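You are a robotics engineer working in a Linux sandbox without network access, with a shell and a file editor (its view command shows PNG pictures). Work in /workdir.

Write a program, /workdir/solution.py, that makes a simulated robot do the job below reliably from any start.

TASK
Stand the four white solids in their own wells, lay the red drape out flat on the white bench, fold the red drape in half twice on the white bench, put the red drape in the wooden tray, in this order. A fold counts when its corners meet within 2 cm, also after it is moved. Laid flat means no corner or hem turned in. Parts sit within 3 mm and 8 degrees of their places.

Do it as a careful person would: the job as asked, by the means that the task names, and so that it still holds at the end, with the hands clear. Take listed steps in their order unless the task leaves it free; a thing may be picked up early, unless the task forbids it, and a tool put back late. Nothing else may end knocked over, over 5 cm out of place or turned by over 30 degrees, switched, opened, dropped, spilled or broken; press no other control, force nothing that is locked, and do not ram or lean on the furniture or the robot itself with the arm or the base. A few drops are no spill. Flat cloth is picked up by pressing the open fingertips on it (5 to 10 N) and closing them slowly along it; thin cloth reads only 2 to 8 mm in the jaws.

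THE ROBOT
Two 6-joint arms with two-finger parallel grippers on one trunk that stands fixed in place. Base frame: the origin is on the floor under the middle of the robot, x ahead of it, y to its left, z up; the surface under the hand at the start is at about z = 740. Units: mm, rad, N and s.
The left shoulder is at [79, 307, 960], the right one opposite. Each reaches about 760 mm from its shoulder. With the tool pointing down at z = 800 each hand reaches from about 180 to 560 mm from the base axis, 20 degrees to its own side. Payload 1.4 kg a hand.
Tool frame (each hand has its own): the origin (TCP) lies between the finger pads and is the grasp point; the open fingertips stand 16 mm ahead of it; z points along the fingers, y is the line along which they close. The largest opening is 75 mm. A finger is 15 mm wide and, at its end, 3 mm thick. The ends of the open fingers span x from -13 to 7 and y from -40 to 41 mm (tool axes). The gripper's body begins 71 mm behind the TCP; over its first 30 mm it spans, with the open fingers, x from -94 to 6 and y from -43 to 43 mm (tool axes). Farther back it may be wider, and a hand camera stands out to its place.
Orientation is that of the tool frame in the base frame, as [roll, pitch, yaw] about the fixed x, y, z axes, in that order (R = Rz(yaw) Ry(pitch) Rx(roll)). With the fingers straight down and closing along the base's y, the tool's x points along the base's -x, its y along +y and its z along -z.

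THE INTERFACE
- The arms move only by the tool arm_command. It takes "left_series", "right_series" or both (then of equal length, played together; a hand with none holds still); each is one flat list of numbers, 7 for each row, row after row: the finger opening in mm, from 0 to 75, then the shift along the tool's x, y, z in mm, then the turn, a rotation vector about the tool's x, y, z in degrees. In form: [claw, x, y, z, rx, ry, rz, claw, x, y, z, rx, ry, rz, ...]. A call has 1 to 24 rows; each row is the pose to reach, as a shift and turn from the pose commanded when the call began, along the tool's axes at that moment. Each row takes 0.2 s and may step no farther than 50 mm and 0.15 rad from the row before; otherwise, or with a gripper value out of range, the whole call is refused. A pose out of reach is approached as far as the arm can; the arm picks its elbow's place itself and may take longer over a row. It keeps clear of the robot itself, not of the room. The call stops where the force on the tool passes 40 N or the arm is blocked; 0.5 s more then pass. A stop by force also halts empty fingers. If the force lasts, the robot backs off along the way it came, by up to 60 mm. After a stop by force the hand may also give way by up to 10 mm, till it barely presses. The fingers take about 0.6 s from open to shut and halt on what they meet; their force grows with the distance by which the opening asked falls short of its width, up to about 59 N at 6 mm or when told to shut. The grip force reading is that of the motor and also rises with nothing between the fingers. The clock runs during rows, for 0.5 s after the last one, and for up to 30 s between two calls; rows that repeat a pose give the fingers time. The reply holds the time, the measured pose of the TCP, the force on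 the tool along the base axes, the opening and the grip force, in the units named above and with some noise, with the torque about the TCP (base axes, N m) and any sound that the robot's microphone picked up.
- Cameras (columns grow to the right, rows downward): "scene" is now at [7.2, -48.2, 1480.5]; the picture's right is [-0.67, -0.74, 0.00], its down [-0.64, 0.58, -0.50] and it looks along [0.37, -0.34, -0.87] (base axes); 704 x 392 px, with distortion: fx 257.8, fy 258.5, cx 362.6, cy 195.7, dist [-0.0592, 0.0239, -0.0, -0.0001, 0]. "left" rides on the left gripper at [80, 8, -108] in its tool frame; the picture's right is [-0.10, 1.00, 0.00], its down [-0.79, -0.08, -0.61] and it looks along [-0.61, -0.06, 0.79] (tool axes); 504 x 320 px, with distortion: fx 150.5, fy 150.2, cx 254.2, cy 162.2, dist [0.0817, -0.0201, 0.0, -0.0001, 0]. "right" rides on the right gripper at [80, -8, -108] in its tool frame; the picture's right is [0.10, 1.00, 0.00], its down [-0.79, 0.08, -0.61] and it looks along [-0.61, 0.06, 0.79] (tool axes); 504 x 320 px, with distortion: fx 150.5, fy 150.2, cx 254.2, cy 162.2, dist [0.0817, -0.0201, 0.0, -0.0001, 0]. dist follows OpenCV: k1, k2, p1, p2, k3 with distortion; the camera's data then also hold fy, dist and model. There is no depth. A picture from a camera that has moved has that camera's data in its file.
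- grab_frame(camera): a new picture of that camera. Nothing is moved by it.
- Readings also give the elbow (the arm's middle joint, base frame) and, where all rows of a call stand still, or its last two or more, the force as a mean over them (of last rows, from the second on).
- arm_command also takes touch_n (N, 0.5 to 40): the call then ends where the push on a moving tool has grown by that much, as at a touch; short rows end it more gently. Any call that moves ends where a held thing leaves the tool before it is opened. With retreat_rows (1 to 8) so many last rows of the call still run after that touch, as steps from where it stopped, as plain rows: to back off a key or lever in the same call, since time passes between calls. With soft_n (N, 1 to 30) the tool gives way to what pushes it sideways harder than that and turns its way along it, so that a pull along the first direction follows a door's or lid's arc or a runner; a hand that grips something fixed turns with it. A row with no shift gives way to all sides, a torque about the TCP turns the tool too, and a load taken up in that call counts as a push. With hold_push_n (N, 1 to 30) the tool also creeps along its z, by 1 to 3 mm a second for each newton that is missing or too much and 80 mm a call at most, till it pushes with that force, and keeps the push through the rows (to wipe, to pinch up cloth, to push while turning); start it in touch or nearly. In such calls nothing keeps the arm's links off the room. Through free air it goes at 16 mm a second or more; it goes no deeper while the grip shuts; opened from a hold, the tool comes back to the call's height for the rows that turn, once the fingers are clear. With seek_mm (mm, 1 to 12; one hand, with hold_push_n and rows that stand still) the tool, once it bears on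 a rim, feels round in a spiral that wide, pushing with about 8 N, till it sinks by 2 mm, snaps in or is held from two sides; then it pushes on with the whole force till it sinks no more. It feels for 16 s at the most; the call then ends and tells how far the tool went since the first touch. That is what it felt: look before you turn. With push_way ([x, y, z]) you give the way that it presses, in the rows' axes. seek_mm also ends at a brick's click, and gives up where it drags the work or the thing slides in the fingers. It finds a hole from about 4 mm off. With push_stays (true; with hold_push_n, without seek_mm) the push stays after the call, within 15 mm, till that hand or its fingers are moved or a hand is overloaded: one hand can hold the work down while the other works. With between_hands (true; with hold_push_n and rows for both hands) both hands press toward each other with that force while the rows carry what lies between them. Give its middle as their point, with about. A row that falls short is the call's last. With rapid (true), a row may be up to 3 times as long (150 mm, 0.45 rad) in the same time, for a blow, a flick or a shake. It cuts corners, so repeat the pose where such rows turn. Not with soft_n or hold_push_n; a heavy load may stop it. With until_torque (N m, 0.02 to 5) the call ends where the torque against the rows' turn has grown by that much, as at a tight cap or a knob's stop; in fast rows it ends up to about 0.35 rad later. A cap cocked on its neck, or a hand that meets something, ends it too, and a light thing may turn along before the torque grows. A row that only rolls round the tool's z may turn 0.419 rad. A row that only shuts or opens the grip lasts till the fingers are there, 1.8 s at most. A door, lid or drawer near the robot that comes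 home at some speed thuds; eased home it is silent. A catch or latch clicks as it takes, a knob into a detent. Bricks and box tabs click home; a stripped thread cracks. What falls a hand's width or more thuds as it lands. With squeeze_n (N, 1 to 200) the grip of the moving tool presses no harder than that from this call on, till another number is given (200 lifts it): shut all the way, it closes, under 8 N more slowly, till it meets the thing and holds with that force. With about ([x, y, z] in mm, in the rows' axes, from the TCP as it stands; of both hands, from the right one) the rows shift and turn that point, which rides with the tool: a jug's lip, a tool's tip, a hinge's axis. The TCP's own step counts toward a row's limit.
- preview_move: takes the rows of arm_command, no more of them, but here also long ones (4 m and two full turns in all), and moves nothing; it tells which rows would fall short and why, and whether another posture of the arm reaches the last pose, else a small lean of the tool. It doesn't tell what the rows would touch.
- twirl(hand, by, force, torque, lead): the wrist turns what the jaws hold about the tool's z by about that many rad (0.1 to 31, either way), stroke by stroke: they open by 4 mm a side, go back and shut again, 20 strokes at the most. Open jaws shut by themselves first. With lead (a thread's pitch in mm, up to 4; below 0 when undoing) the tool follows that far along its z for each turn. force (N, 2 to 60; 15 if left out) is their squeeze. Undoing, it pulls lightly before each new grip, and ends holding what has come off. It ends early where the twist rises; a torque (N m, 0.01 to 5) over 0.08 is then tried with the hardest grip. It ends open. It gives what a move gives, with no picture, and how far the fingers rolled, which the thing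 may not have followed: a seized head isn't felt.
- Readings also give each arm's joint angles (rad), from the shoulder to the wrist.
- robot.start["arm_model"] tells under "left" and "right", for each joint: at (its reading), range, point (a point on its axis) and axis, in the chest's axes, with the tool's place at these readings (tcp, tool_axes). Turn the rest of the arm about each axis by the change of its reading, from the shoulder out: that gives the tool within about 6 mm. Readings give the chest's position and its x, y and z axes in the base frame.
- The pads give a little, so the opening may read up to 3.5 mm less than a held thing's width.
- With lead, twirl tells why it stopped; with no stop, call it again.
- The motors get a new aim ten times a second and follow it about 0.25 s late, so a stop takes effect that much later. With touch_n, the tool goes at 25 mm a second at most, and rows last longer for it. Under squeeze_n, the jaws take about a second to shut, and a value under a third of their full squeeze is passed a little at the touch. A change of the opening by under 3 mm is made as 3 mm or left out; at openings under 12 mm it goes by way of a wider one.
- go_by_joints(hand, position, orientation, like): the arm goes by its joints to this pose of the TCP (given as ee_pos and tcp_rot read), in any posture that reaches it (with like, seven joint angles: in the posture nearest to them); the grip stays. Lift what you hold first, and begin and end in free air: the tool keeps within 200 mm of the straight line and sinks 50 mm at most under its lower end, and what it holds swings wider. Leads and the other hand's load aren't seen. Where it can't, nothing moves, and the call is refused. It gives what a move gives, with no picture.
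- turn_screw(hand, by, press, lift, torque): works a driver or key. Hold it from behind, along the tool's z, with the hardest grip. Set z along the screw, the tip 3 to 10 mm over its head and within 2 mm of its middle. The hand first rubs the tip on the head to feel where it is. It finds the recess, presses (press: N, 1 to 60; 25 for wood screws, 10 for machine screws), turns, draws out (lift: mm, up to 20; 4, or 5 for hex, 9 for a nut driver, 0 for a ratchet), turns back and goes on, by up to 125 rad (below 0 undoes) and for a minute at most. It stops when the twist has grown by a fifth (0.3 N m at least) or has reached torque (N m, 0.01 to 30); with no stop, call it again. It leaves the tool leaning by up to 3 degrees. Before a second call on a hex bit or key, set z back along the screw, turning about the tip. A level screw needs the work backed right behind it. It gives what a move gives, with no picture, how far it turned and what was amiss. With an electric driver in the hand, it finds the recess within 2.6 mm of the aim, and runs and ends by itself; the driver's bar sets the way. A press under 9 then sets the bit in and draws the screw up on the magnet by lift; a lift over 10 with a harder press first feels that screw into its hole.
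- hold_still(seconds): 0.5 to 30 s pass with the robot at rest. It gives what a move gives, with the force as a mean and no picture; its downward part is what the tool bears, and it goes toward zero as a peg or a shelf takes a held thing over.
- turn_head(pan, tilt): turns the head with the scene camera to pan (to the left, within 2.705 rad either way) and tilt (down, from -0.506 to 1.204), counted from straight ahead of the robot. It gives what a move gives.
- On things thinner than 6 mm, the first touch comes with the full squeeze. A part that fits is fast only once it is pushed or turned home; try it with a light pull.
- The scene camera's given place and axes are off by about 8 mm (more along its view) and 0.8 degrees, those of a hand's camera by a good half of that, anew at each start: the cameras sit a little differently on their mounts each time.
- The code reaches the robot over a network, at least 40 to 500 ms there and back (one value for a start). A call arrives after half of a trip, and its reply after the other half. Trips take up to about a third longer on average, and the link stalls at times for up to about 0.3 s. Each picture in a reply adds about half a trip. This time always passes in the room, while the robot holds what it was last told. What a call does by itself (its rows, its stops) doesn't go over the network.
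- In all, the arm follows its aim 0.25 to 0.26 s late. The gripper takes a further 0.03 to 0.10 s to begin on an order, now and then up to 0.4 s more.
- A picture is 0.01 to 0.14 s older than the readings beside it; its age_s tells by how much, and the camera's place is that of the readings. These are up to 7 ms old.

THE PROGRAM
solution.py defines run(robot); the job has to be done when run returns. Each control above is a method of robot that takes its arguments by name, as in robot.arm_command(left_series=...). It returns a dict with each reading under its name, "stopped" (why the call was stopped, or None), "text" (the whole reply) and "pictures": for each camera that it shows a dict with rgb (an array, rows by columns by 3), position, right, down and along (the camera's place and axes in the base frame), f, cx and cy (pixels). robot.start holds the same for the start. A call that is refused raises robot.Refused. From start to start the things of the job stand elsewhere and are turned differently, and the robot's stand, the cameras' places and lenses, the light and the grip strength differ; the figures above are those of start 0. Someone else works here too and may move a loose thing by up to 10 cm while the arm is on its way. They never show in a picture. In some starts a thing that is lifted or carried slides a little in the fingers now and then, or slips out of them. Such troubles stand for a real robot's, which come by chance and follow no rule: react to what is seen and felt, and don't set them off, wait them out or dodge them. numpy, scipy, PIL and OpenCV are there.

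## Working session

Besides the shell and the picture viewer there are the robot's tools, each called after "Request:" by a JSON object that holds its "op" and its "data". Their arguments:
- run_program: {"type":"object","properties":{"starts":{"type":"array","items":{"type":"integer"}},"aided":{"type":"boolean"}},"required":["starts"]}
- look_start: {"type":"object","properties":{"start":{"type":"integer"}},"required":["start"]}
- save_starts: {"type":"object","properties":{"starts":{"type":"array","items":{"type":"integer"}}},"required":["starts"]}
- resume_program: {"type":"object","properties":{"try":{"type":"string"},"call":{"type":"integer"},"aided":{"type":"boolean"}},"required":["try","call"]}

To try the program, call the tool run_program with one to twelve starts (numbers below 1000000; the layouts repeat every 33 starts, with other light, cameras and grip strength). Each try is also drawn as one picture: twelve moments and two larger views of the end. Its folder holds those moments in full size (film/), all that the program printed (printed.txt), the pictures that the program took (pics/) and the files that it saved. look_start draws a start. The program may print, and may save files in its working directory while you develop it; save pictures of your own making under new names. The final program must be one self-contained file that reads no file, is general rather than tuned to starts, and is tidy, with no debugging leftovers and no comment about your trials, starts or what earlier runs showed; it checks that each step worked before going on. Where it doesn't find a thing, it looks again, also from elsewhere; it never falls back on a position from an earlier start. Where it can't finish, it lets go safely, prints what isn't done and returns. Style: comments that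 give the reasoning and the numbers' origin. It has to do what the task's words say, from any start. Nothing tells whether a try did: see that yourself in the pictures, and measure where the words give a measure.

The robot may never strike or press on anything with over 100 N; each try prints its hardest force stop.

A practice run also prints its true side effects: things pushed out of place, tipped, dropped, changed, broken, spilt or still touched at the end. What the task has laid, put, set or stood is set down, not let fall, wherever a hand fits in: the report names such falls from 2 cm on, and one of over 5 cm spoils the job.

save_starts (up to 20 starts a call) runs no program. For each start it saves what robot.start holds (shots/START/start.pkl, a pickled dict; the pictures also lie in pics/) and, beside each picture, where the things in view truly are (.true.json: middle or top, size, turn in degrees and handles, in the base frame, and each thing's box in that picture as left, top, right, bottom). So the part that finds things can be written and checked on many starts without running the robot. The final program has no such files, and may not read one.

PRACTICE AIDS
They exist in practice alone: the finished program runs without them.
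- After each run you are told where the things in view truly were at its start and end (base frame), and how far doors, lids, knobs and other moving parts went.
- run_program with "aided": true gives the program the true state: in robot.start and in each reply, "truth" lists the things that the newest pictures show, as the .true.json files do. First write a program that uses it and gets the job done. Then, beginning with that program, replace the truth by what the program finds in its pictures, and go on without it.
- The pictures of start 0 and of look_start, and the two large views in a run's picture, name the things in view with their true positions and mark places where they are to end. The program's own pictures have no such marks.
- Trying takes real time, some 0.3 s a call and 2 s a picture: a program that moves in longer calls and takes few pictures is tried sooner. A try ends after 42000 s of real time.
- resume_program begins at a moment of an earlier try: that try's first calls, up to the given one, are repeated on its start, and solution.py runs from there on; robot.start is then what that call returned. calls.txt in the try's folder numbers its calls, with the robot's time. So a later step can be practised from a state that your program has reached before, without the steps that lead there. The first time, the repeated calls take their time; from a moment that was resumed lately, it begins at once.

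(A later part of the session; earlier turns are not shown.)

Request:
{"op": "run_program", "data": {"starts": [73,82,90,96,97,74,67,72,77,80,84,93], "aided": true}}

```text
start 73: the program ran to its end; ended at 2267 s after 997 calls; force stops 0; side effects: none; picture: runs/165_start73/film.png
truly, at the start (base frame, mm): wooden holder middle [627.0, -114.0, 752.0], turned 38.0 degrees; white cube middle [450.0, 145.0, 770.0], turned -162.0 degrees; white cylinder middle [475.0, 69.0, 783.0], turned -162.0 degrees; white six-sided prism middle [555.0, 95.0, 779.0], turned -162.0 degrees; white ball middle [530.0, 171.0, 774.0], turned -162.0 degrees; red drape middle [311.0, -259.0, 759.0], its own corners [[362.0, -270.0, 741.0], [337.0, -134.0, 741.0], [288.0, -278.0, 741.0], [317.0, -384.0, 741.0]], 24% lying open; white bench top [414.0, -287.0, 740.0], turned 45.0 degrees; wooden tray middle [82.0, -457.0, 754.0], turned -147.0 degrees; parts board middle [502.0, 120.0, 747.0], turned -162.0 degrees
truly, at the end (base frame, mm): wooden holder middle [626.0, -108.0, 752.0], turned 38.0 degrees; white cube middle [619.0, -161.0, 770.0], turned -140.0 degrees; white cylinder middle [573.0, -101.0, 783.0], turned 58.0 degrees; white six-sided prism middle [632.0, -54.0, 779.0], turned -142.0 degrees; white ball middle [679.0, -114.0, 781.0], turned 129.0 degrees; red drape middle [93.0, -462.0, 747.0], its own corners [[224.0, -488.0, 753.0], [222.0, -488.0, 749.0], [223.0, -489.0, 752.0], [222.0, -484.0, 751.0]], 26% lying open; white bench top [414.0, -287.0, 740.0], turned 45.0 degrees; drape tray top [81.0, -463.0, 745.0], turned -147.0 degrees; wooden tray middle [81.0, -463.0, 754.0], turned -147.0 degrees

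start 82: the program ran to its end; ended at 2075 s after 967 calls; force stops 0; side effects: none; picture: runs/165_start82/film.png
truly, at the start (base frame, mm): wooden holder middle [631.0, -21.0, 752.0], turned 172.0 degrees; white cube middle [394.0, 101.0, 770.0], turned -137.0 degrees; white cylinder middle [422.0, 34.0, 783.0], turned -104.0 degrees; white six-sided prism middle [490.0, 91.0, 779.0], turned -134.0 degrees; white ball middle [455.0, 159.0, 774.0], turned -137.0 degrees; red drape middle [338.0, -218.0, 759.0], its own corners [[376.0, -208.0, 741.0], [336.0, -94.0, 741.0], [301.0, -280.0, 741.0], [411.0, -329.0, 744.0]], 25% lying open; white bench top [414.0, -287.0, 740.0], turned 45.0 degrees; parts board middle [452.0, 101.0, 747.0], turned -137.0 degrees; wooden tray middle [46.0, -465.0, 754.0], turned -122.0 degrees
truly, at the end (base frame, mm): wooden holder middle [625.0, -13.0, 752.0], turned 177.0 degrees; white cube middle [664.0, 22.0, 770.0], turned -93.0 degrees; white cylinder middle [660.0, -53.0, 783.0], turned -108.0 degrees; white six-sided prism middle [585.0, -49.0, 779.0], turned -65.0 degrees; white ball middle [589.0, 27.0, 781.0], turned -139.0 degrees; red drape middle [55.0, -462.0, 747.0], its own corners [[181.0, -420.0, 748.0], [182.0, -420.0, 747.0], [179.0, -425.0, 746.0], [178.0, -439.0, 747.0]], 26% lying open; white bench top [414.0, -287.0, 740.0], turned 45.0 degrees; drape tray top [50.0, -473.0, 745.0], turned -122.0 degrees; wooden tray middle [50.0, -473.0, 754.0], turned -122.0 degrees

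start 90: the program ran to its end; ended at 1580 s after 734 calls; force stops 0; side effects: none; picture: runs/165_start90/film.png
truly, at the start (base frame, mm): wooden holder middle [662.0, -125.0, 752.0], turned -28.0 degrees; white cube middle [512.0, 66.0, 770.0], turned 73.0 degrees; white cylinder middle [580.0, 27.0, 783.0], turned -96.0 degrees; white six-sided prism middle [602.0, 104.0, 779.0], turned -24.0 degrees; white ball middle [491.0, -37.0, 764.0], turned 113.0 degrees; red drape middle [409.0, -275.0, 758.0], its own corners [[452.0, -277.0, 741.0], [420.0, -153.0, 742.0], [374.0, -276.0, 741.0], [434.0, -417.0, 741.0]], 23% lying open; white bench top [450.0, -323.0, 740.0], turned 45.0 degrees; wooden tray middle [93.0, -464.0, 754.0], turned -133.0 degrees; parts board middle [532.0, 65.0, 747.0], turned -121.0 degrees
truly, at the end (base frame, mm): wooden holder middle [653.0, -123.0, 752.0], turned -25.0 degrees; white cube middle [602.0, -141.0, 770.0], turned 63.0 degrees; white cylinder middle [635.0, -72.0, 783.0], turned -103.0 degrees; white six-sided prism middle [703.0, -105.0, 779.0], turned -85.0 degrees; white ball middle [671.0, -174.0, 781.0], turned 85.0 degrees; red drape middle [115.0, -469.0, 747.0], its own corners [[251.0, -478.0, 746.0], [241.0, -468.0, 751.0], [242.0, -466.0, 751.0], [250.0, -474.0, 747.0]], 27% lying open; white bench top [450.0, -323.0, 740.0], turned 45.0 degrees; drape tray top [102.0, -471.0, 745.0], turned -134.0 degrees; wooden tray middle [102.0, -471.0, 754.0], turned -134.0 degrees

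start 96: the program ran to its end; ended at 1720 s after 827 calls; force stops 0; side effects: none; picture: runs/165_start96/film.png
truly, at the start (base frame, mm): wooden holder middle [551.0, -161.0, 752.0], turned -169.0 degrees; white cube middle [384.0, 70.0, 770.0], turned -134.0 degrees; white cylinder middle [426.0, -7.0, 783.0], turned 73.0 degrees; white six-sided prism middle [500.0, 75.0, 779.0], turned -134.0 degrees; white ball middle [442.0, 130.0, 774.0], turned -134.0 degrees; red drape middle [341.0, -213.0, 758.0], its own corners [[382.0, -224.0, 740.0], [352.0, -98.0, 741.0], [299.0, -268.0, 741.0], [371.0, -354.0, 741.0]], 21% lying open; white bench top [379.0, -323.0, 740.0], turned 45.0 degrees; drape tray top [26.0, -510.0, 745.0], turned -137.0 degrees; parts board middle [442.0, 72.0, 747.0], turned -134.0 degrees; wooden tray middle [26.0, -510.0, 754.0], turned -137.0 degrees
truly, at the end (base frame, mm): wooden holder middle [549.0, -157.0, 752.0], turned -171.0 degrees; white cube middle [581.0, -113.0, 770.0], turned -171.0 degrees; white cylinder middle [592.0, -188.0, 783.0], turned 49.0 degrees; white six-sided prism middle [517.0, -200.0, 779.0], turned -47.0 degrees; white ball middle [505.0, -125.0, 781.0], turned -151.0 degrees; red drape middle [40.0, -502.0, 748.0], its own corners [[174.0, -503.0, 748.0], [167.0, -522.0, 746.0], [172.0, -501.0, 746.0], [173.0, -490.0, 750.0]], 27% lying open; white bench top [379.0, -323.0, 740.0], turned 45.0 degrees; drape tray top [28.0, -505.0, 745.0], turned -138.0 degrees; wooden tray middle [28.0, -505.0, 754.0], turned -138.0 degrees

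start 97: the program ran to its end; ended at 986 s after 492 calls; force stops 0; side effects: none; picture: runs/165_start97/film.png
truly, at the start (base frame, mm): wooden holder middle [516.0, 392.0, 752.0], turned 34.0 degrees; white cube middle [209.0, 425.0, 770.0], turned -90.0 degrees; white cylinder middle [288.0, 409.0, 783.0], turned -104.0 degrees; white six-sided prism middle [275.0, 517.0, 779.0], turned 13.0 degrees; white ball middle [208.0, 509.0, 774.0], turned -90.0 degrees; red drape middle [417.0, 179.0, 758.0], its own corners [[440.0, 212.0, 740.0], [346.0, 290.0, 741.0], [403.0, 123.0, 741.0], [544.0, 103.0, 742.0]], 26% lying open; white bench top [496.0, 140.0, 740.0], turned 90.0 degrees; drape tray top [397.0, -151.0, 745.0], turned -85.0 degrees; parts board middle [249.0, 467.0, 747.0], turned -90.0 degrees; wooden tray middle [397.0, -151.0, 754.0], turned -85.0 degrees
truly, at the end (base frame, mm): wooden holder middle [515.0, 392.0, 752.0], turned 34.0 degrees; white cube middle [505.0, 338.0, 770.0], turned -146.0 degrees; white cylinder middle [462.0, 403.0, 783.0], turned -126.0 degrees; white six-sided prism middle [525.0, 445.0, 779.0], turned -27.0 degrees; white ball middle [568.0, 382.0, 781.0], turned 150.0 degrees; red drape middle [400.0, -155.0, 748.0], its own corners [[496.0, -244.0, 746.0], [491.0, -252.0, 751.0], [494.0, -246.0, 750.0], [495.0, -245.0, 747.0]], 26% lying open; white bench top [496.0, 140.0, 740.0], turned 90.0 degrees; drape tray top [389.0, -153.0, 745.0], turned -86.0 degrees; parts board middle [249.0, 466.0, 747.0], turned -89.0 degrees

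start 74: the program ran to its end; ended at 846 s after 441 calls; force stops 0; side effects: none; picture: runs/165_start74/film.png
truly, at the start (base frame, mm): wooden holder middle [496.0, 481.0, 752.0], turned 59.0 degrees; white cube middle [223.0, 565.0, 770.0], turned -101.0 degrees; white cylinder middle [326.0, 507.0, 783.0], turned 50.0 degrees; white six-sided prism middle [318.0, 632.0, 779.0], turned -101.0 degrees; white ball middle [239.0, 647.0, 774.0], turned -101.0 degrees; red drape middle [423.0, 198.0, 763.0], its own corners [[479.0, 216.0, 741.0], [354.0, 290.0, 741.0], [411.0, 168.0, 741.0], [533.0, 114.0, 745.0]], 20% lying open; white bench top [496.0, 240.0, 740.0], turned 90.0 degrees; drape tray top [358.0, -39.0, 745.0], turned -81.0 degrees; wooden tray middle [358.0, -39.0, 754.0], turned -81.0 degrees; parts board middle [270.0, 598.0, 747.0], turned -101.0 degrees
truly, at the end (base frame, mm): wooden holder middle [493.0, 481.0, 752.0], turned 58.0 degrees; white cube middle [505.0, 429.0, 770.0], turned -33.0 degrees; white cylinder middle [440.0, 469.0, 783.0], turned 35.0 degrees; white six-sided prism middle [481.0, 533.0, 779.0], turned -123.0 degrees; white ball middle [545.0, 493.0, 781.0], turned -143.0 degrees; red drape middle [351.0, -28.0, 747.0], its own corners [[455.0, -109.0, 751.0], [457.0, -105.0, 749.0], [458.0, -108.0, 749.0], [459.0, -107.0, 746.0]], 26% lying open; white bench top [496.0, 240.0, 740.0], turned 90.0 degrees; drape tray top [342.0, -23.0, 745.0], turned -85.0 degrees; parts board middle [271.0, 598.0, 747.0], turned -101.0 degrees

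start 67: the program ran to its end; ended at 627 s after 346 calls; force stops 0; side effects: none; picture: runs/165_start67/film.png
truly, at the start (base frame, mm): wooden holder middle [511.0, 524.0, 752.0], turned 50.0 degrees; white cube middle [234.0, 455.0, 770.0], turned -93.0 degrees; white cylinder middle [388.0, 456.0, 764.0], turned -86.0 degrees; white six-sided prism middle [321.0, 588.0, 776.0], turned -102.0 degrees; white ball middle [238.0, 539.0, 774.0], turned -93.0 degrees; red drape middle [443.0, 166.0, 758.0], its own corners [[483.0, 195.0, 740.0], [377.0, 268.0, 745.0], [440.0, 133.0, 741.0], [558.0, 116.0, 741.0]], 23% lying open; drape tray top [326.0, -211.0, 745.0], turned -95.0 degrees; parts board middle [276.0, 494.0, 747.0], turned -93.0 degrees; wooden tray middle [326.0, -211.0, 754.0], turned -95.0 degrees
truly, at the end (base frame, mm): wooden holder middle [509.0, 525.0, 752.0], turned 50.0 degrees; white cube middle [514.0, 471.0, 770.0], turned 50.0 degrees; white cylinder middle [469.0, 512.0, 788.0], turned 9.0 degrees; white six-sided prism middle [505.0, 580.0, 779.0], turned -131.0 degrees; white ball middle [563.0, 530.0, 781.0], turned -87.0 degrees; red drape middle [443.0, 166.0, 758.0], its own corners [[483.0, 195.0, 740.0], [377.0, 268.0, 745.0], [440.0, 133.0, 741.0], [558.0, 116.0, 741.0]], 23% lying open; drape tray top [326.0, -211.0, 745.0], turned -95.0 degrees; parts board middle [275.0, 495.0, 747.0], turned -93.0 degrees

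start 72: the program ran to its end; ended at 1112 s after 527 calls; force stops 0; side effects: none; picture: runs/165_start72/film.png
truly, at the start (base frame, mm): wooden holder middle [494.0, 431.0, 752.0], turned -25.0 degrees; white cube middle [221.0, 424.0, 770.0], turned -101.0 degrees; white cylinder middle [289.0, 375.0, 783.0], turned 150.0 degrees; white six-sided prism middle [345.0, 509.0, 779.0], turned 170.0 degrees; white ball middle [238.0, 506.0, 774.0], turned -101.0 degrees; red drape middle [393.0, 151.0, 759.0], its own corners [[430.0, 183.0, 740.0], [327.0, 264.0, 741.0], [404.0, 106.0, 741.0], [517.0, 75.0, 741.0]], 22% lying open; white bench top [496.0, 140.0, 740.0], turned 90.0 degrees; drape tray top [375.0, -179.0, 745.0], turned -82.0 degrees; parts board middle [269.0, 457.0, 747.0], turned -101.0 degrees; wooden tray middle [375.0, -179.0, 754.0], turned -82.0 degrees
truly, at the end (base frame, mm): wooden holder middle [493.0, 432.0, 752.0], turned -25.0 degrees; white cube middle [442.0, 413.0, 770.0], turned -25.0 degrees; white cylinder middle [474.0, 483.0, 783.0], turned 115.0 degrees; white six-sided prism middle [543.0, 451.0, 779.0], turned 155.0 degrees; white ball middle [511.0, 381.0, 781.0], turned 110.0 degrees; red drape middle [387.0, -185.0, 748.0], its own corners [[495.0, -262.0, 751.0], [494.0, -263.0, 747.0], [493.0, -263.0, 746.0], [492.0, -266.0, 746.0]], 26% lying open; white bench top [496.0, 140.0, 740.0], turned 90.0 degrees; drape tray top [380.0, -180.0, 745.0], turned -82.0 degrees; parts board middle [269.0, 457.0, 747.0], turned -101.0 degrees

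start 77: the program ran to its end; ended at 2785 s after 1306 calls; force stops 0; side effects: none; picture: runs/165_start77/film.png
truly, at the start (base frame, mm): wooden holder middle [488.0, 548.0, 752.0], turned -85.0 degrees; white cube middle [242.0, 462.0, 768.0], turned -160.0 degrees; white cylinder middle [314.0, 492.0, 783.0], turned -144.0 degrees; white six-sided prism middle [353.0, 572.0, 776.0], turned 12.0 degrees; white ball middle [222.0, 594.0, 774.0], turned -88.0 degrees; red drape middle [423.0, 275.0, 759.0], its own corners [[461.0, 298.0, 740.0], [354.0, 370.0, 741.0], [413.0, 244.0, 743.0], [533.0, 193.0, 741.0]], 21% lying open; white bench top [496.0, 240.0, 740.0], turned 90.0 degrees; drape tray top [355.0, -187.0, 745.0], turned -96.0 degrees; parts board middle [263.0, 554.0, 747.0], turned -88.0 degrees; wooden tray middle [355.0, -187.0, 754.0], turned -96.0 degrees
truly, at the end (base frame, mm): wooden holder middle [488.0, 548.0, 752.0], turned -84.0 degrees; white cube middle [446.0, 581.0, 770.0], turned -175.0 degrees; white cylinder middle [522.0, 590.0, 783.0], turned -171.0 degrees; white six-sided prism middle [529.0, 514.0, 779.0], turned 35.0 degrees; white ball middle [454.0, 506.0, 781.0], turned -28.0 degrees; red drape middle [480.0, 273.0, 760.0], its own corners [[455.0, 234.0, 741.0], [461.0, 170.0, 749.0], [483.0, 154.0, 741.0], [476.0, 279.0, 740.0]], 18% lying open; white bench top [496.0, 240.0, 740.0], turned 90.0 degrees; drape tray top [355.0, -187.0, 745.0], turned -96.0 degrees; parts board middle [263.0, 554.0, 747.0], turned -88.0 degrees

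start 80: the program ran to its end; ended at 845 s after 428 calls; force stops 0; side effects: none; picture: runs/165_start80/film.png
truly, at the start (base frame, mm): wooden holder middle [497.0, 415.0, 752.0], turned -136.0 degrees; white cube middle [238.0, 415.0, 770.0], turned -89.0 degrees; white cylinder middle [308.0, 362.0, 780.0], turned 13.0 degrees; white six-sided prism middle [334.0, 531.0, 779.0], turned 101.0 degrees; white ball middle [236.0, 499.0, 774.0], turned -89.0 degrees; red drape middle [458.0, 135.0, 761.0], its own corners [[477.0, 160.0, 740.0], [384.0, 229.0, 741.0], [453.0, 71.0, 742.0], [552.0, 55.0, 741.0]], 21% lying open; drape tray top [330.0, -175.0, 745.0], turned -79.0 degrees; parts board middle [277.0, 458.0, 747.0], turned -89.0 degrees; wooden tray middle [330.0, -175.0, 754.0], turned -79.0 degrees
truly, at the end (base frame, mm): wooden holder middle [495.0, 415.0, 752.0], turned -136.0 degrees; white cube middle [495.0, 469.0, 770.0], turned 43.0 degrees; white cylinder middle [548.0, 415.0, 783.0], turned 86.0 degrees; white six-sided prism middle [495.0, 362.0, 779.0], turned 45.0 degrees; white ball middle [441.0, 416.0, 781.0], turned -119.0 degrees; red drape middle [346.0, -175.0, 748.0], its own corners [[446.0, -261.0, 748.0], [446.0, -263.0, 749.0], [462.0, -243.0, 746.0], [448.0, -254.0, 746.0]], 27% lying open; white bench top [496.0, 140.0, 740.0], turned 90.0 degrees; drape tray top [342.0, -174.0, 745.0], turned -80.0 degrees; parts board middle [276.0, 459.0, 747.0], turned -89.0 degrees

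start 84: the program ran to its end; ended at 1212 s after 603 calls; force stops 0; side effects: none; picture: runs/165_start84/film.png
truly, at the start (base frame, mm): wooden holder middle [511.0, 462.0, 752.0], turned -76.0 degrees; white cube middle [238.0, 426.0, 770.0], turned -97.0 degrees; white cylinder middle [315.0, 430.0, 783.0], turned 41.0 degrees; white six-sided prism middle [346.0, 511.0, 779.0], turned 51.0 degrees; white ball middle [191.0, 599.0, 764.0], turned 53.0 degrees; red drape middle [382.0, 139.0, 759.0], its own corners [[387.0, 181.0, 741.0], [291.0, 236.0, 741.0], [379.0, 73.0, 742.0], [488.0, 47.0, 741.0]], 22% lying open; white bench top [496.0, 190.0, 740.0], turned 90.0 degrees; drape tray top [371.0, -126.0, 745.0], turned -88.0 degrees; wooden tray middle [371.0, -126.0, 754.0], turned -88.0 degrees; parts board middle [282.0, 463.0, 747.0], turned -97.0 degrees
truly, at the end (base frame, mm): wooden holder middle [510.0, 462.0, 752.0], turned -76.0 degrees; white cube middle [463.0, 490.0, 770.0], turned 14.0 degrees; white cylinder middle [537.0, 508.0, 783.0], turned 14.0 degrees; white six-sided prism middle [556.0, 435.0, 779.0], turned 44.0 degrees; white ball middle [482.0, 416.0, 781.0], turned -82.0 degrees; red drape middle [373.0, -138.0, 747.0], its own corners [[466.0, -232.0, 746.0], [453.0, -230.0, 761.0], [461.0, -234.0, 751.0], [465.0, -233.0, 746.0]], 26% lying open; white bench top [496.0, 190.0, 740.0], turned 90.0 degrees; drape tray top [363.0, -126.0, 745.0], turned -86.0 degrees; parts board middle [282.0, 463.0, 747.0], turned -97.0 degrees

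start 93: the program ran to its end; ended at 2796 s after 1381 calls; force stops 0; side effects: drape tray was pushed out of place; drape is still touched; picture: runs/165_start93/film.png
truly, at the start (base frame, mm): wooden holder middle [492.0, 620.0, 752.0], turned -178.0 degrees; white cube middle [268.0, 480.0, 770.0], turned -72.0 degrees; white cylinder middle [348.0, 473.0, 783.0], turned -85.0 degrees; white six-sided prism middle [323.0, 639.0, 777.0], turned -28.0 degrees; white ball middle [223.0, 642.0, 764.0], turned -3.0 degrees; red drape middle [432.0, 277.0, 756.0], its own corners [[473.0, 303.0, 741.0], [373.0, 384.0, 742.0], [419.0, 252.0, 741.0], [554.0, 204.0, 741.0]], 24% lying open; white bench top [496.0, 240.0, 740.0], turned 90.0 degrees; drape tray top [358.0, -75.0, 745.0], turned -76.0 degrees; parts board middle [293.0, 532.0, 747.0], turned -72.0 degrees; wooden tray middle [358.0, -75.0, 754.0], turned -76.0 degrees
truly, at the end (base frame, mm): wooden holder middle [492.0, 620.0, 752.0], turned -178.0 degrees; white cube middle [529.0, 659.0, 770.0], turned -179.0 degrees; white cylinder middle [531.0, 583.0, 783.0], turned -99.0 degrees; white six-sided prism middle [455.0, 580.0, 779.0], turned -59.0 degrees; red drape middle [264.0, 218.0, 897.0], its own corners [[245.0, 26.0, 901.0], [269.0, 33.0, 757.0], [290.0, 413.0, 741.0], [263.0, 396.0, 921.0]], 7% lying open; white bench top [496.0, 240.0, 740.0], turned 90.0 degrees; drape tray top [324.0, -237.0, 745.0], turned -82.0 degrees; parts board middle [268.0, 582.0, 747.0], turned -73.0 degrees; wooden tray middle [324.0, -237.0, 754.0], turned -82.0 degrees
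```

```bash
cd /workdir && ls && ls src tools && wc -l src/*
```

```text
old
pics
runs
shots
solution.py
src
start0
tools
v
src:
00_head.py
10_kin.py
20_motion.py
30_view.py
35_body.py
40_calib.py
45_find_solids.py
50_cell.py
60_solids.py
65_room.py
70_see_drape.py
75_hands.py
80_spread.py
85_fold.py
88_stow.py
90_job.py
x_dev.py
x_drape.py
x_full.py
x_job.py
x_retry.py
x_run.py

tools:
b.sh
big.py
body.py
cells.py
check_draw.py
check_iron.py
check_sites.py
crop.py
dm.py
dry.py
dry2.py
first.py
known.pkl
l.sh
lib.py
log.sh
map_turn.py
mk_sites.py
mont.py
names.py
near.py
pl.py
plans.py
plot.py
r.sh
seq.py
sites.pkl
states.py
sub.py
sum.sh
t.sh
tipview.py
top.py
tx.py
txt.py
zoom.py
    78 src/00_head.py
   124 src/10_kin.py
   309 src/20_motion.py
   150 src/30_view.py
   189 src/35_body.py
   117 src/40_calib.py
   164 src/45_find_solids.py
   289 src/50_cell.py
   314 src/60_solids.py
    96 src/65_room.py
   141 src/70_see_drape.py
   528 src/75_hands.py
   301 src/80_spread.py
   184 src/85_fold.py
   113 src/88_stow.py
    88 src/90_job.py
   111 src/x_dev.py
     9 src/x_drape.py
     8 src/x_full.py
    21 src/x_job.py
    14 src/x_retry.py
    11 src/x_run.py
  3359 total
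```

```bash
cd /workdir && for s in 73 82 90 97 74 72 84 96 80 67 77 93; do echo "=== $s"; grep -E "RESULT|check|SEATED|Laying the drape|Giving this|not done|Not done" runs/165_start$s/log.txt | cut -c1-220; done
```

```text
=== 73
check cube 0.86 [-1.3  0.2  0.3] vs truth [ 0.1 -0.6 -0.5] tilt 0/0
check six-sided prism 0.76 [-0.5  0.7  0.3] vs truth [ 1.1 -1.5 -0.5] tilt 0/0
check cylinder 0.90 [ 0.3 -0.8 -0.1] vs truth [ 1.  -1.7 -0.9] tilt 0/0
check ball 0.48 [ 0.1  0.6 -0.1] vs truth [ 1.5 -0.5 -0.9] tilt 0/92
SEATED call 248 real 542
RESULT spread 555 z [ 1. 22.  3.  1.] top 22.0 open 0.99 call 408 real 1676
RESULT spread 553 z [ 1. 13.  3.  1.] top 13.0 open 1.0 call 432 real 1775
RESULT flat [389. 388. 394. 393. 553. 553.] z [ 1. 13.  3.  1.] top 13.0 open 1.0 call 432 real 1775
RESULT fold1 [ 2. 15.] z [ 4. 18.  3.  3.] top 18.0 open 0.51 call 469 real 1989
   check 5
RESULT fold2 30 z [ 1. 17.  3.  1.] top 23.0 open 0.27 call 525 real 2386
   check 18
Laying the drape out again: the corners of the fold do not meet.
RESULT spread 556 z [2. 5. 7. 5.] top 12.0 open 1.0 call 788 real 4849
RESULT spread 560 z [2. 3. 5. 3.] top 9.0 open 1.0 call 812 real 4970
RESULT flat [392. 393. 392. 391. 560. 549.] z [2. 3. 5. 3.] top 9.0 open 1.0 call 812 real 4970
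RESULT fold1 [8. 8.] z [4. 9. 1. 1.] top 13.0 open 0.51 call 851 real 5228
   check 5
RESULT fold2 12 z [9. 1. 6. 5.] top 19.0 open 0.26 call 908 real 5637
   check 7
RESULT fold2 5 z [13.  9. 11. 11.] top 18.0 open 0.26 call 956 real 5914
   check 9
RESULT end 5 z [13.  9. 11. 11.] top 18.0 open 0.26 call 956 real 5914
check cube 0.86 [-0.4 -0.4 -0.7] vs truth [ 0.3 -2.5  0.5] tilt 1/0
check six-sided prism 0.71 [-0.1  0.1 -0.8] vs truth [ 0.1 -2.2  0.4] tilt 1/0
check cylinder 0.74 [ 0.9 -0.3 -1.2] vs truth [ 0.4 -2.8  0. ] tilt 0/0
check ball 0.44 [-0.6 -0.4 -0.5] vs truth [-0.4 -2.4  0.6] tilt 0/92
=== 82
check cube 0.69 [-2.7 -1.9  1.7] vs truth [ 2.1 -3.3 -1.8] tilt 1/0
check six-sided prism 0.76 [-1.   0.8 -0.5] vs truth [ 2.4 -0.4 -4. ] tilt 0/0
check cylinder 0.70 [-2.2  0.8  0.4] vs truth [ 2.4 -1.7 -3.1] tilt 0/0
check ball 0.55 [-0.7 -3.   1.9] vs truth [ 4.  -5.1 -1.6] tilt 0/39
SEATED call 228 real 453
RESULT spread 552 z [1. 1. 1. 1.] top 6.0 open 0.99 call 340 real 1090
RESULT spread 554 z [1. 1. 1. 1.] top 6.0 open 0.99 call 354 real 1129
RESULT flat [393. 389. 391. 390. 552. 554.] z [1. 1. 1. 1.] top 6.0 open 0.99 call 354 real 1129
RESULT fold1 [3. 4.] z [1. 1. 2. 1.] top 13.0 open 0.51 call 389 real 1309
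   check 8
RESULT fold2 160 z [1. 2. 1. 0.] top 35.0 open 0.29 call 450 real 1659
   check 61
Laying the drape out again: the corners of the fold do not meet.
RESULT spread 551 z [ 7. 13.  1.  1.] top 13.0 open 0.98 call 755 real 4112
RESULT spread 552 z [3. 7. 1. 1.] top 7.0 open 0.98 call 779 real 4214
RESULT flat [390. 390. 382. 391. 546. 552.] z [3. 7. 1. 1.] top 7.0 open 0.98 call 779 real 4214
RESULT fold1 [1. 6.] z [1. 1. 1. 1.] top 12.0 open 0.51 call 814 real 4459
   check 10
RESULT fold2 12 z [1. 1. 1. 3.] top 15.0 open 0.26 call 875 real 4999
   check 6
RESULT fold2 20 z [8. 7. 6. 7.] top 23.0 open 0.26 call 925 real 5261
   check 7
RESULT end 20 z [8. 7. 6. 7.] top 23.0 open 0.26 call 925 real 5261
check cube 0.70 [-2.5 -0.9 -0.2] vs truth [ 2.4 -3.5  0.2] tilt 1/0
check six-sided prism 0.84 [-0.6  1.2 -0.7] vs truth [ 1.9 -0.8 -0.3] tilt 1/0
check cylinder 0.78 [-1.7  1.  -0.7] vs truth [ 1.6 -2.4 -0.3] tilt 0/0
check ball 0.62 [-0.2 -1.3 -0.3] vs truth [ 3.9 -3.4  0.1] tilt 0/39
=== 90
check cube 0.93 [ 0.4  0.3 -0.1] vs truth [ 4.6  0.1 -1.3] tilt 1/0
check six-sided prism 0.76 [-0.6 -0.8  0.2] vs truth [ 4.5 -1.  -1.1] tilt 0/0
check cylinder 0.83 [-0.4 -1.  -0.2] vs truth [ 4.7 -1.2 -1.5] tilt 1/0
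check ball 0.51 [-1.7  0.5  0.3] vs truth [ 2.4 -0.6 -1. ] tilt 0/16
SEATED call 327 real 686
RESULT spread 554 z [6. 1. 1. 1.] top 12.0 open 0.99 call 508 real 1805
RESULT spread 558 z [3. 1. 1. 1.] top 7.0 open 0.98 call 522 real 1858
RESULT flat [391. 393. 386. 394. 548. 558.] z [3. 1. 1. 1.] top 7.0 open 0.98 call 522 real 1858
RESULT fold1 [1. 5.] z [4. 2. 1. 2.] top 7.0 open 0.51 call 573 real 2132
   check 5
RESULT fold2 13 z [1. 6. 6. 1.] top 16.0 open 0.26 call 635 real 2614
   check 6
RESULT fold2 15 z [ 6. 11. 11.  7.] top 21.0 open 0.27 call 693 real 2962
   check 18
RESULT end 15 z [ 6. 11. 11.  7.] top 21.0 open 0.27 call 693 real 2962
check cube 0.85 [-0.4  0.1 -0.1] vs truth [ 4.4 -1.7 -0.1] tilt 0/0
check six-sided prism 0.74 [-1.1 -0.7 -0.6] vs truth [ 4.2 -3.1 -0.5] tilt 1/0
check cylinder 0.76 [-0.6 -0.7 -0.7] vs truth [ 4.3 -3.2 -0.7] tilt 1/0
check ball 0.60 [ 1.   1.  -0.6] vs truth [ 5.3 -0.9 -0.7] tilt 0/15
=== 97
check cube 0.80 [-0.6 -0.5 -0.6] vs truth [ 1.8  1.8 -1.3] tilt 1/0
check six-sided prism 0.78 [-2.3 -0.1  0.8] vs truth [0.9 0.6 0.3] tilt 1/0
check cylinder 0.90 [-1.1  1.2 -0. ] vs truth [ 2.   1.6 -0.6] tilt 2/0
check ball 0.51 [ 0.7  1.2 -1.5] vs truth [ 3.3  1.7 -2.2] tilt 0/8
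SEATED call 180 real 360
RESULT spread 547 z [3. 1. 1. 9.] top 13.0 open 0.98 call 310 real 1128
RESULT spread 552 z [2. 1. 1. 5.] top 7.0 open 0.98 call 333 real 1203
RESULT flat [392. 390. 386. 391. 550. 552.] z [2. 1. 1. 5.] top 7.0 open 0.98 call 333 real 1203
RESULT fold1 [3. 6.] z [2. 6. 4. 1.] top 9.0 open 0.52 call 370 real 1367
   check 5
RESULT fold2 17 z [1. 6. 5. 1.] top 18.0 open 0.25 call 424 real 1708
   check 4
RESULT fold2 10 z [ 6. 11. 10.  7.] top 27.0 open 0.26 call 474 real 1969
   check 8
RESULT end 10 z [ 6. 11. 10.  7.] top 27.0 open 0.26 call 474 real 1969
=== 74
check cube 0.74 [-1.5  1.3 -0.4] vs truth [-2.7  5.3  0.7] tilt 0/0
check six-sided prism 0.68 [-0.7 -2.2 -1.1] vs truth [-1.1  2.8  0.1] tilt 1/0
check cylinder 0.83 [ 0.1 -1.1 -1.6] vs truth [-0.2  3.7 -0.3] tilt 2/0
check ball 0.43 [-0.3  0.4 -3.8] vs truth [-0.6  4.4 -2.7] tilt 0/12
SEATED call 169 real 330
RESULT spread 551 z [ 1.  1. 15.  1.] top 15.0 open 0.98 call 274 real 1070
RESULT spread 552 z [2. 1. 9. 1.] top 10.0 open 0.98 call 298 real 1141
RESULT flat [391. 389. 388. 393. 551. 552.] z [2. 1. 9. 1.] top 10.0 open 0.98 call 298 real 1141
RESULT fold1 [3. 4.] z [3. 1. 1. 3.] top 13.0 open 0.5 call 335 real 1323
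   check 4
RESULT fold2 36 z [12.  8.  8.  1.] top 15.0 open 0.26 call 390 real 1639
   check 4
RESULT fold2 7 z [11.  9.  9.  6.] top 21.0 open 0.26 call 439 real 1917
   check 7
RESULT end 7 z [11.  9.  9.  6.] top 21.0 open 0.26 call 439 real 1917
=== 72
check cube 1.00 [-0.7 -0.3 -0.8] vs truth [-0.4  3.6 -1.1] tilt 1/0
check six-sided prism 0.74 [-0.7  0.2 -0.5] vs truth [-0.4  2.7 -0.8] tilt 1/0
check cylinder 0.91 [-0.3 -0.4 -0.7] vs truth [ 0.2  2.3 -0.9] tilt 1/0
check ball 0.82 [ 1.5 -0.3 -1.5] vs truth [ 1.6  3.4 -1.8] tilt 0/8
SEATED call 177 real 363
RESULT spread 538 z [ 4.  1.  3. 12.] top 14.0 open 0.97 call 348 real 1692
RESULT spread 554 z [ 1.  1.  1. 12.] top 12.0 open 0.98 call 371 real 1778
RESULT flat [388. 392. 379. 385. 554. 537.] z [ 1.  1.  1. 12.] top 12.0 open 0.98 call 371 real 1778
RESULT fold1 [ 8. 20.] z [ 3.  1.  2. 13.] top 17.0 open 0.5 call 408 real 1987
   check 10
RESULT fold2 33 z [5. 1. 1. 0.] top 23.0 open 0.25 call 463 real 2407
   check 9
RESULT fold2 8 z [11.  7.  6.  6.] top 29.0 open 0.26 call 512 real 2701
   check 10
RESULT end 8 z [11.  7.  6.  6.] top 29.0 open 0.26 call 512 real 2701
=== 84
check cube 0.90 [-1.5  0.   0.2] vs truth [-0.1  3.4 -0.4] tilt 0/0
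check six-sided prism 0.76 [-1.5  0.9 -0.5] vs truth [-1.3  3.4 -1.1] tilt 1/0
check cylinder 0.81 [-1.4 -0.5  0.2] vs truth [-0.1  2.8 -0.4] tilt 1/0
check ball 0.69 [ 0.8 -0.2 -1.8] vs truth [ 1.2  3.4 -2.5] tilt 0/1
SEATED call 188 real 368
RESULT spread 546 z [ 1.  1. 15.  1.] top 15.0 open 0.97 call 345 real 1484
RESULT spread 557 z [1. 1. 6. 1.] top 10.0 open 0.99 call 369 real 1567
RESULT spread 543 z [ 6. 13.  1.  4.] top 16.0 open 0.97 call 423 real 1976
RESULT spread 552 z [ 3. 12.  1.  2.] top 12.0 open 0.98 call 447 real 2062
RESULT flat [387. 376. 389. 395. 552. 541.] z [ 3. 12.  1.  2.] top 12.0 open 0.98 call 447 real 2062
RESULT fold1 [ 5. 12.] z [ 5. 14.  3.  1.] top 14.0 open 0.51 call 482 real 2235
   check 7
RESULT fold2 18 z [ 1. 16.  6.  1.] top 16.0 open 0.26 call 539 real 2869
   check 7
RESULT fold2 20 z [ 6. 21. 11.  6.] top 21.0 open 0.26 call 589 real 3175
   check 6
RESULT end 20 z [ 6. 21. 11.  6.] top 21.0 open 0.26 call 589 real 3175
=== 96
check cube 0.74 [-1.6 -0.3  0.2] vs truth [ 1.3 -0.3  0.5] tilt 0/0
check six-sided prism 0.77 [-1.5  0.8 -0.1] vs truth [0.6 0.5 0.3] tilt 1/0
check cylinder 0.80 [-2.   1.2  0.4] vs truth [-0.4  0.7  0.7] tilt 1/0
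check ball 0.76 [-0.3 -0.6 -0.5] vs truth [ 2.  -0.3 -0.1] tilt 0/32
SEATED call 179 real 327
RESULT spread 549 z [ 5. 25.  1.  1.] top 25.0 open 0.96 call 531 real 2985
RESULT spread 556 z [ 6. 16.  1.  1.] top 16.0 open 0.96 call 555 real 3089
RESULT spread 548 z [ 1.  1.  8. 23.] top 23.0 open 0.97 call 623 real 3619
RESULT spread 551 z [1. 1. 6. 9.] top 9.0 open 0.98 call 647 real 3699
RESULT flat [380. 392. 391. 389. 551. 547.] z [1. 1. 6. 9.] top 9.0 open 0.98 call 647 real 3699
RESULT fold1 [8. 8.] z [1. 1. 8. 1.] top 17.0 open 0.51 call 684 real 3863
   check 10
RESULT fold2 19 z [2. 2. 1. 1.] top 24.0 open 0.26 call 736 real 4188
   check 10
RESULT fold2 33 z [ 8.  6.  6. 10.] top 33.0 open 0.27 call 788 real 4526
   check 18
RESULT end 33 z [ 8.  6.  6. 10.] top 33.0 open 0.27 call 788 real 4526
check cube 0.74 [-0.7 -0.6  0.4] vs truth [-0.6 -1.   1.7] tilt 1/0
check six-sided prism 0.80 [-0.7 -0.5 -0.4] vs truth [-0.  -0.6  0.9] tilt 1/0
check cylinder 0.81 [-2.5  0.4  0.2] vs truth [-1.7 -0.   1.5] tilt 1/0
check ball 0.63 [ 0.8 -1.4 -0.5] vs truth [ 1.9 -1.4  0.7] tilt 0/52
=== 80
check cube 0.85 [-1.2 -0.3  0. ] vs truth [ 0.8  2.1 -1.4] tilt 1/0
check six-sided prism 0.68 [ 0.1  0.7 -0.7] vs truth [ 0.6  2.6 -2.3] tilt 1/0
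check cylinder 0.72 [-1.2  0.6 -0.1] vs truth [ 0.8  2.6 -1.6] tilt 1/0
check ball 0.83 [ 0.3 -0.2  0. ] vs truth [ 1.8  2.1 -1.5] tilt 0/7
SEATED call 167 real 328
RESULT spread 553 z [1. 1. 2. 1.] top 5.0 open 0.98 call 245 real 891
RESULT spread 555 z [1. 1. 1. 1.] top 5.0 open 0.98 call 269 real 964
RESULT flat [390. 393. 394. 390. 555. 554.] z [1. 1. 1. 1.] top 5.0 open 0.98 call 269 real 964
RESULT fold1 [4. 5.] z [1. 2. 3. 1.] top 11.0 open 0.5 call 311 real 1164
   check 5
RESULT fold2 17 z [3. 3. 1. 1.] top 22.0 open 0.26 call 361 real 1502
   check 6
RESULT fold2 28 z [7. 8. 6. 6.] top 26.0 open 0.26 call 411 real 1788
   check 15
RESULT end 28 z [7. 8. 6. 6.] top 26.0 open 0.26 call 411 real 1788
=== 67
check cube 0.62 [-1.  -0.8  0.4] vs truth [-0.9  4.9  0.5] tilt 3/0
check six-sided prism 0.80 [-0.4  0.1  0.1] vs truth [0.2 4.  0.3] tilt 0/0
check cylinder -0.06 [-0.7 -0.9 -0.4] vs truth [-13.5  13.2  -5.4] tilt 1/131
check ball 0.55 [-0.8  0.3  0.1] vs truth [-0.4  4.8  0.2] tilt 0/41
Giving this up: a solid is nowhere to be seen.
Not done: stand the solids in their wells; lay the drape out flat; fold the drape twice; put the drape in the tray.
=== 77
check cube 0.84 [ 0.  -1.2  0.1] vs truth [-2.1  3.8 -1.1] tilt 1/0
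check six-sided prism 0.81 [-0.8  0.2  0.1] vs truth [-2.   5.2 -1.1] tilt 0/0
check cylinder 0.81 [-0.1 -0.2  0.1] vs truth [-2.7  4.3 -1.1] tilt 0/0
check ball 0.85 [0.7 0.1 0.8] vs truth [-1.   4.6 -0.5] tilt 0/2
SEATED call 148 real 282
RESULT spread 552 z [1. 1. 1. 1.] top 9.0 open 0.98 call 613 real 3647
RESULT spread 554 z [1. 1. 1. 1.] top 9.0 open 0.98 call 627 real 3687
RESULT flat [391. 388. 392. 393. 554. 553.] z [1. 1. 1. 1.] top 9.0 open 0.98 call 627 real 3687
RESULT fold1 [3. 5.] z [5. 6. 2. 1.] top 11.0 open 0.51 call 665 real 3832
   check 7
RESULT fold2 36 z [6. 6. 1. 1.] top 28.0 open 0.27 call 723 real 4395
   check 9
Laying the drape out again: no hand can slide the folded drape there.
RESULT spread 554 z [1. 7. 2. 1.] top 14.0 open 0.98 call 1024 real 6727
RESULT spread 554 z [1. 7. 1. 1.] top 11.0 open 0.98 call 1038 real 6771
RESULT spread 553 z [ 5.  1.  1. 10.] top 10.0 open 0.98 call 1108 real 7170
RESULT spread 555 z [ 5.  1.  1. 10.] top 10.0 open 0.98 call 1122 real 7219
RESULT flat [391. 386. 378. 376. 555. 528.] z [ 5.  1.  1. 10.] top 10.0 open 0.98 call 1122 real 7219
RESULT fold1 [ 6. 23.] z [ 1.  5.  6. 13.] top 13.0 open 0.51 call 1158 real 7378
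   check 7
RESULT fold2 26 z [ 2.  1.  1. 16.] top 19.0 open 0.26 call 1213 real 7696
   check 7
Laying the drape out again: no hand can slide the folded drape there.
Giving this up: the drape would not lie flat.
Not done: lay the drape out flat; fold the drape twice; put the drape in the tray.
=== 93
check cube 0.65 [-0.3 -0.7 -0.5] vs truth [3.7 3.7 1.9] tilt 1/0
check six-sided prism 0.81 [ 0.3 -1.1 -0.3] vs truth [2.9 5.8 1.9] tilt 1/0
check cylinder 0.69 [-1.4 -0.7 -0.8] vs truth [1.2 3.7 1.4] tilt 0/0
check ball 0.70 [ 1.1 -1.3 -1.4] vs truth [5.1 4.5 0.9] tilt 0/21
SEATED call 189 real 368
RESULT spread 555 z [ 4. 14.  7.  1.] top 14.0 open 0.99 call 292 real 1030
RESULT spread 554 z [ 4. 14.  4.  1.] top 14.0 open 0.98 call 316 real 1114
RESULT flat [389. 391. 391. 389. 554. 549.] z [ 4. 14.  4.  1.] top 14.0 open 0.98 call 316 real 1114
RESULT fold1 [6. 6.] z [5. 1. 3. 4.] top 14.0 open 0.5 call 353 real 1264
   check 5
RESULT fold2 57 z [4. 1. 1. 1.] top 27.0 open 0.27 call 408 real 1591
   check 10
RESULT fold2 21 z [11.  7.  6.  6.] top 29.0 open 0.27 call 455 real 1882
   check 19
Laying the drape out again: the corners of the fold do not meet.
RESULT spread 555 z [1. 1. 5. 1.] top 15.0 open 0.99 call 680 real 3745
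RESULT spread 554 z [1. 1. 4. 1.] top 7.0 open 0.98 call 704 real 3821
RESULT flat [387. 390. 390. 387. 554. 545.] z [1. 1. 4. 1.] top 7.0 open 0.98 call 704 real 3821
RESULT fold1 [14. 19.] z [1. 9. 1. 3.] top 14.0 open 0.51 call 739 real 3970
   check 14
Laying the drape out again: the corners of the fold do not meet.
RESULT spread 506 z [1. 1. 7. 1.] top 19.0 open 0.91 call 798 real 4560
RESULT spread 533 z [ 6.  9.  5. 19.] top 32.0 open 0.91 call 853 real 5097
RESULT spread 543 z [ 6. 20.  1. 11.] top 23.0 open 0.89 call 949 real 5825
RESULT spread 547 z [ 5. 22.  1. 21.] top 22.0 open 0.96 call 1049 real 6526
RESULT spread 550 z [ 6. 22.  1. 15.] top 22.0 open 0.97 call 1073 real 6610
RESULT spread 538 z [1. 1. 4. 1.] top 21.0 open 0.92 call 1128 real 6976
RESULT spread 551 z [ 8. 10.  1. 20.] top 20.0 open 0.97 call 1182 real 7312
RESULT spread 556 z [ 6. 10.  1. 17.] top 17.0 open 0.97 call 1206 real 7389
RESULT spread 552 z [1. 1. 7. 1.] top 11.0 open 0.98 call 1260 real 7790
RESULT spread 557 z [1. 1. 2. 1.] top 10.0 open 0.99 call 1284 real 7857
RESULT spread 557 z [ 6. 14.  1. 13.] top 14.0 open 0.98 call 1339 real 8215
RESULT spread 555 z [ 6. 14.  1. 13.] top 14.0 open 0.98 call 1363 real 8296
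```

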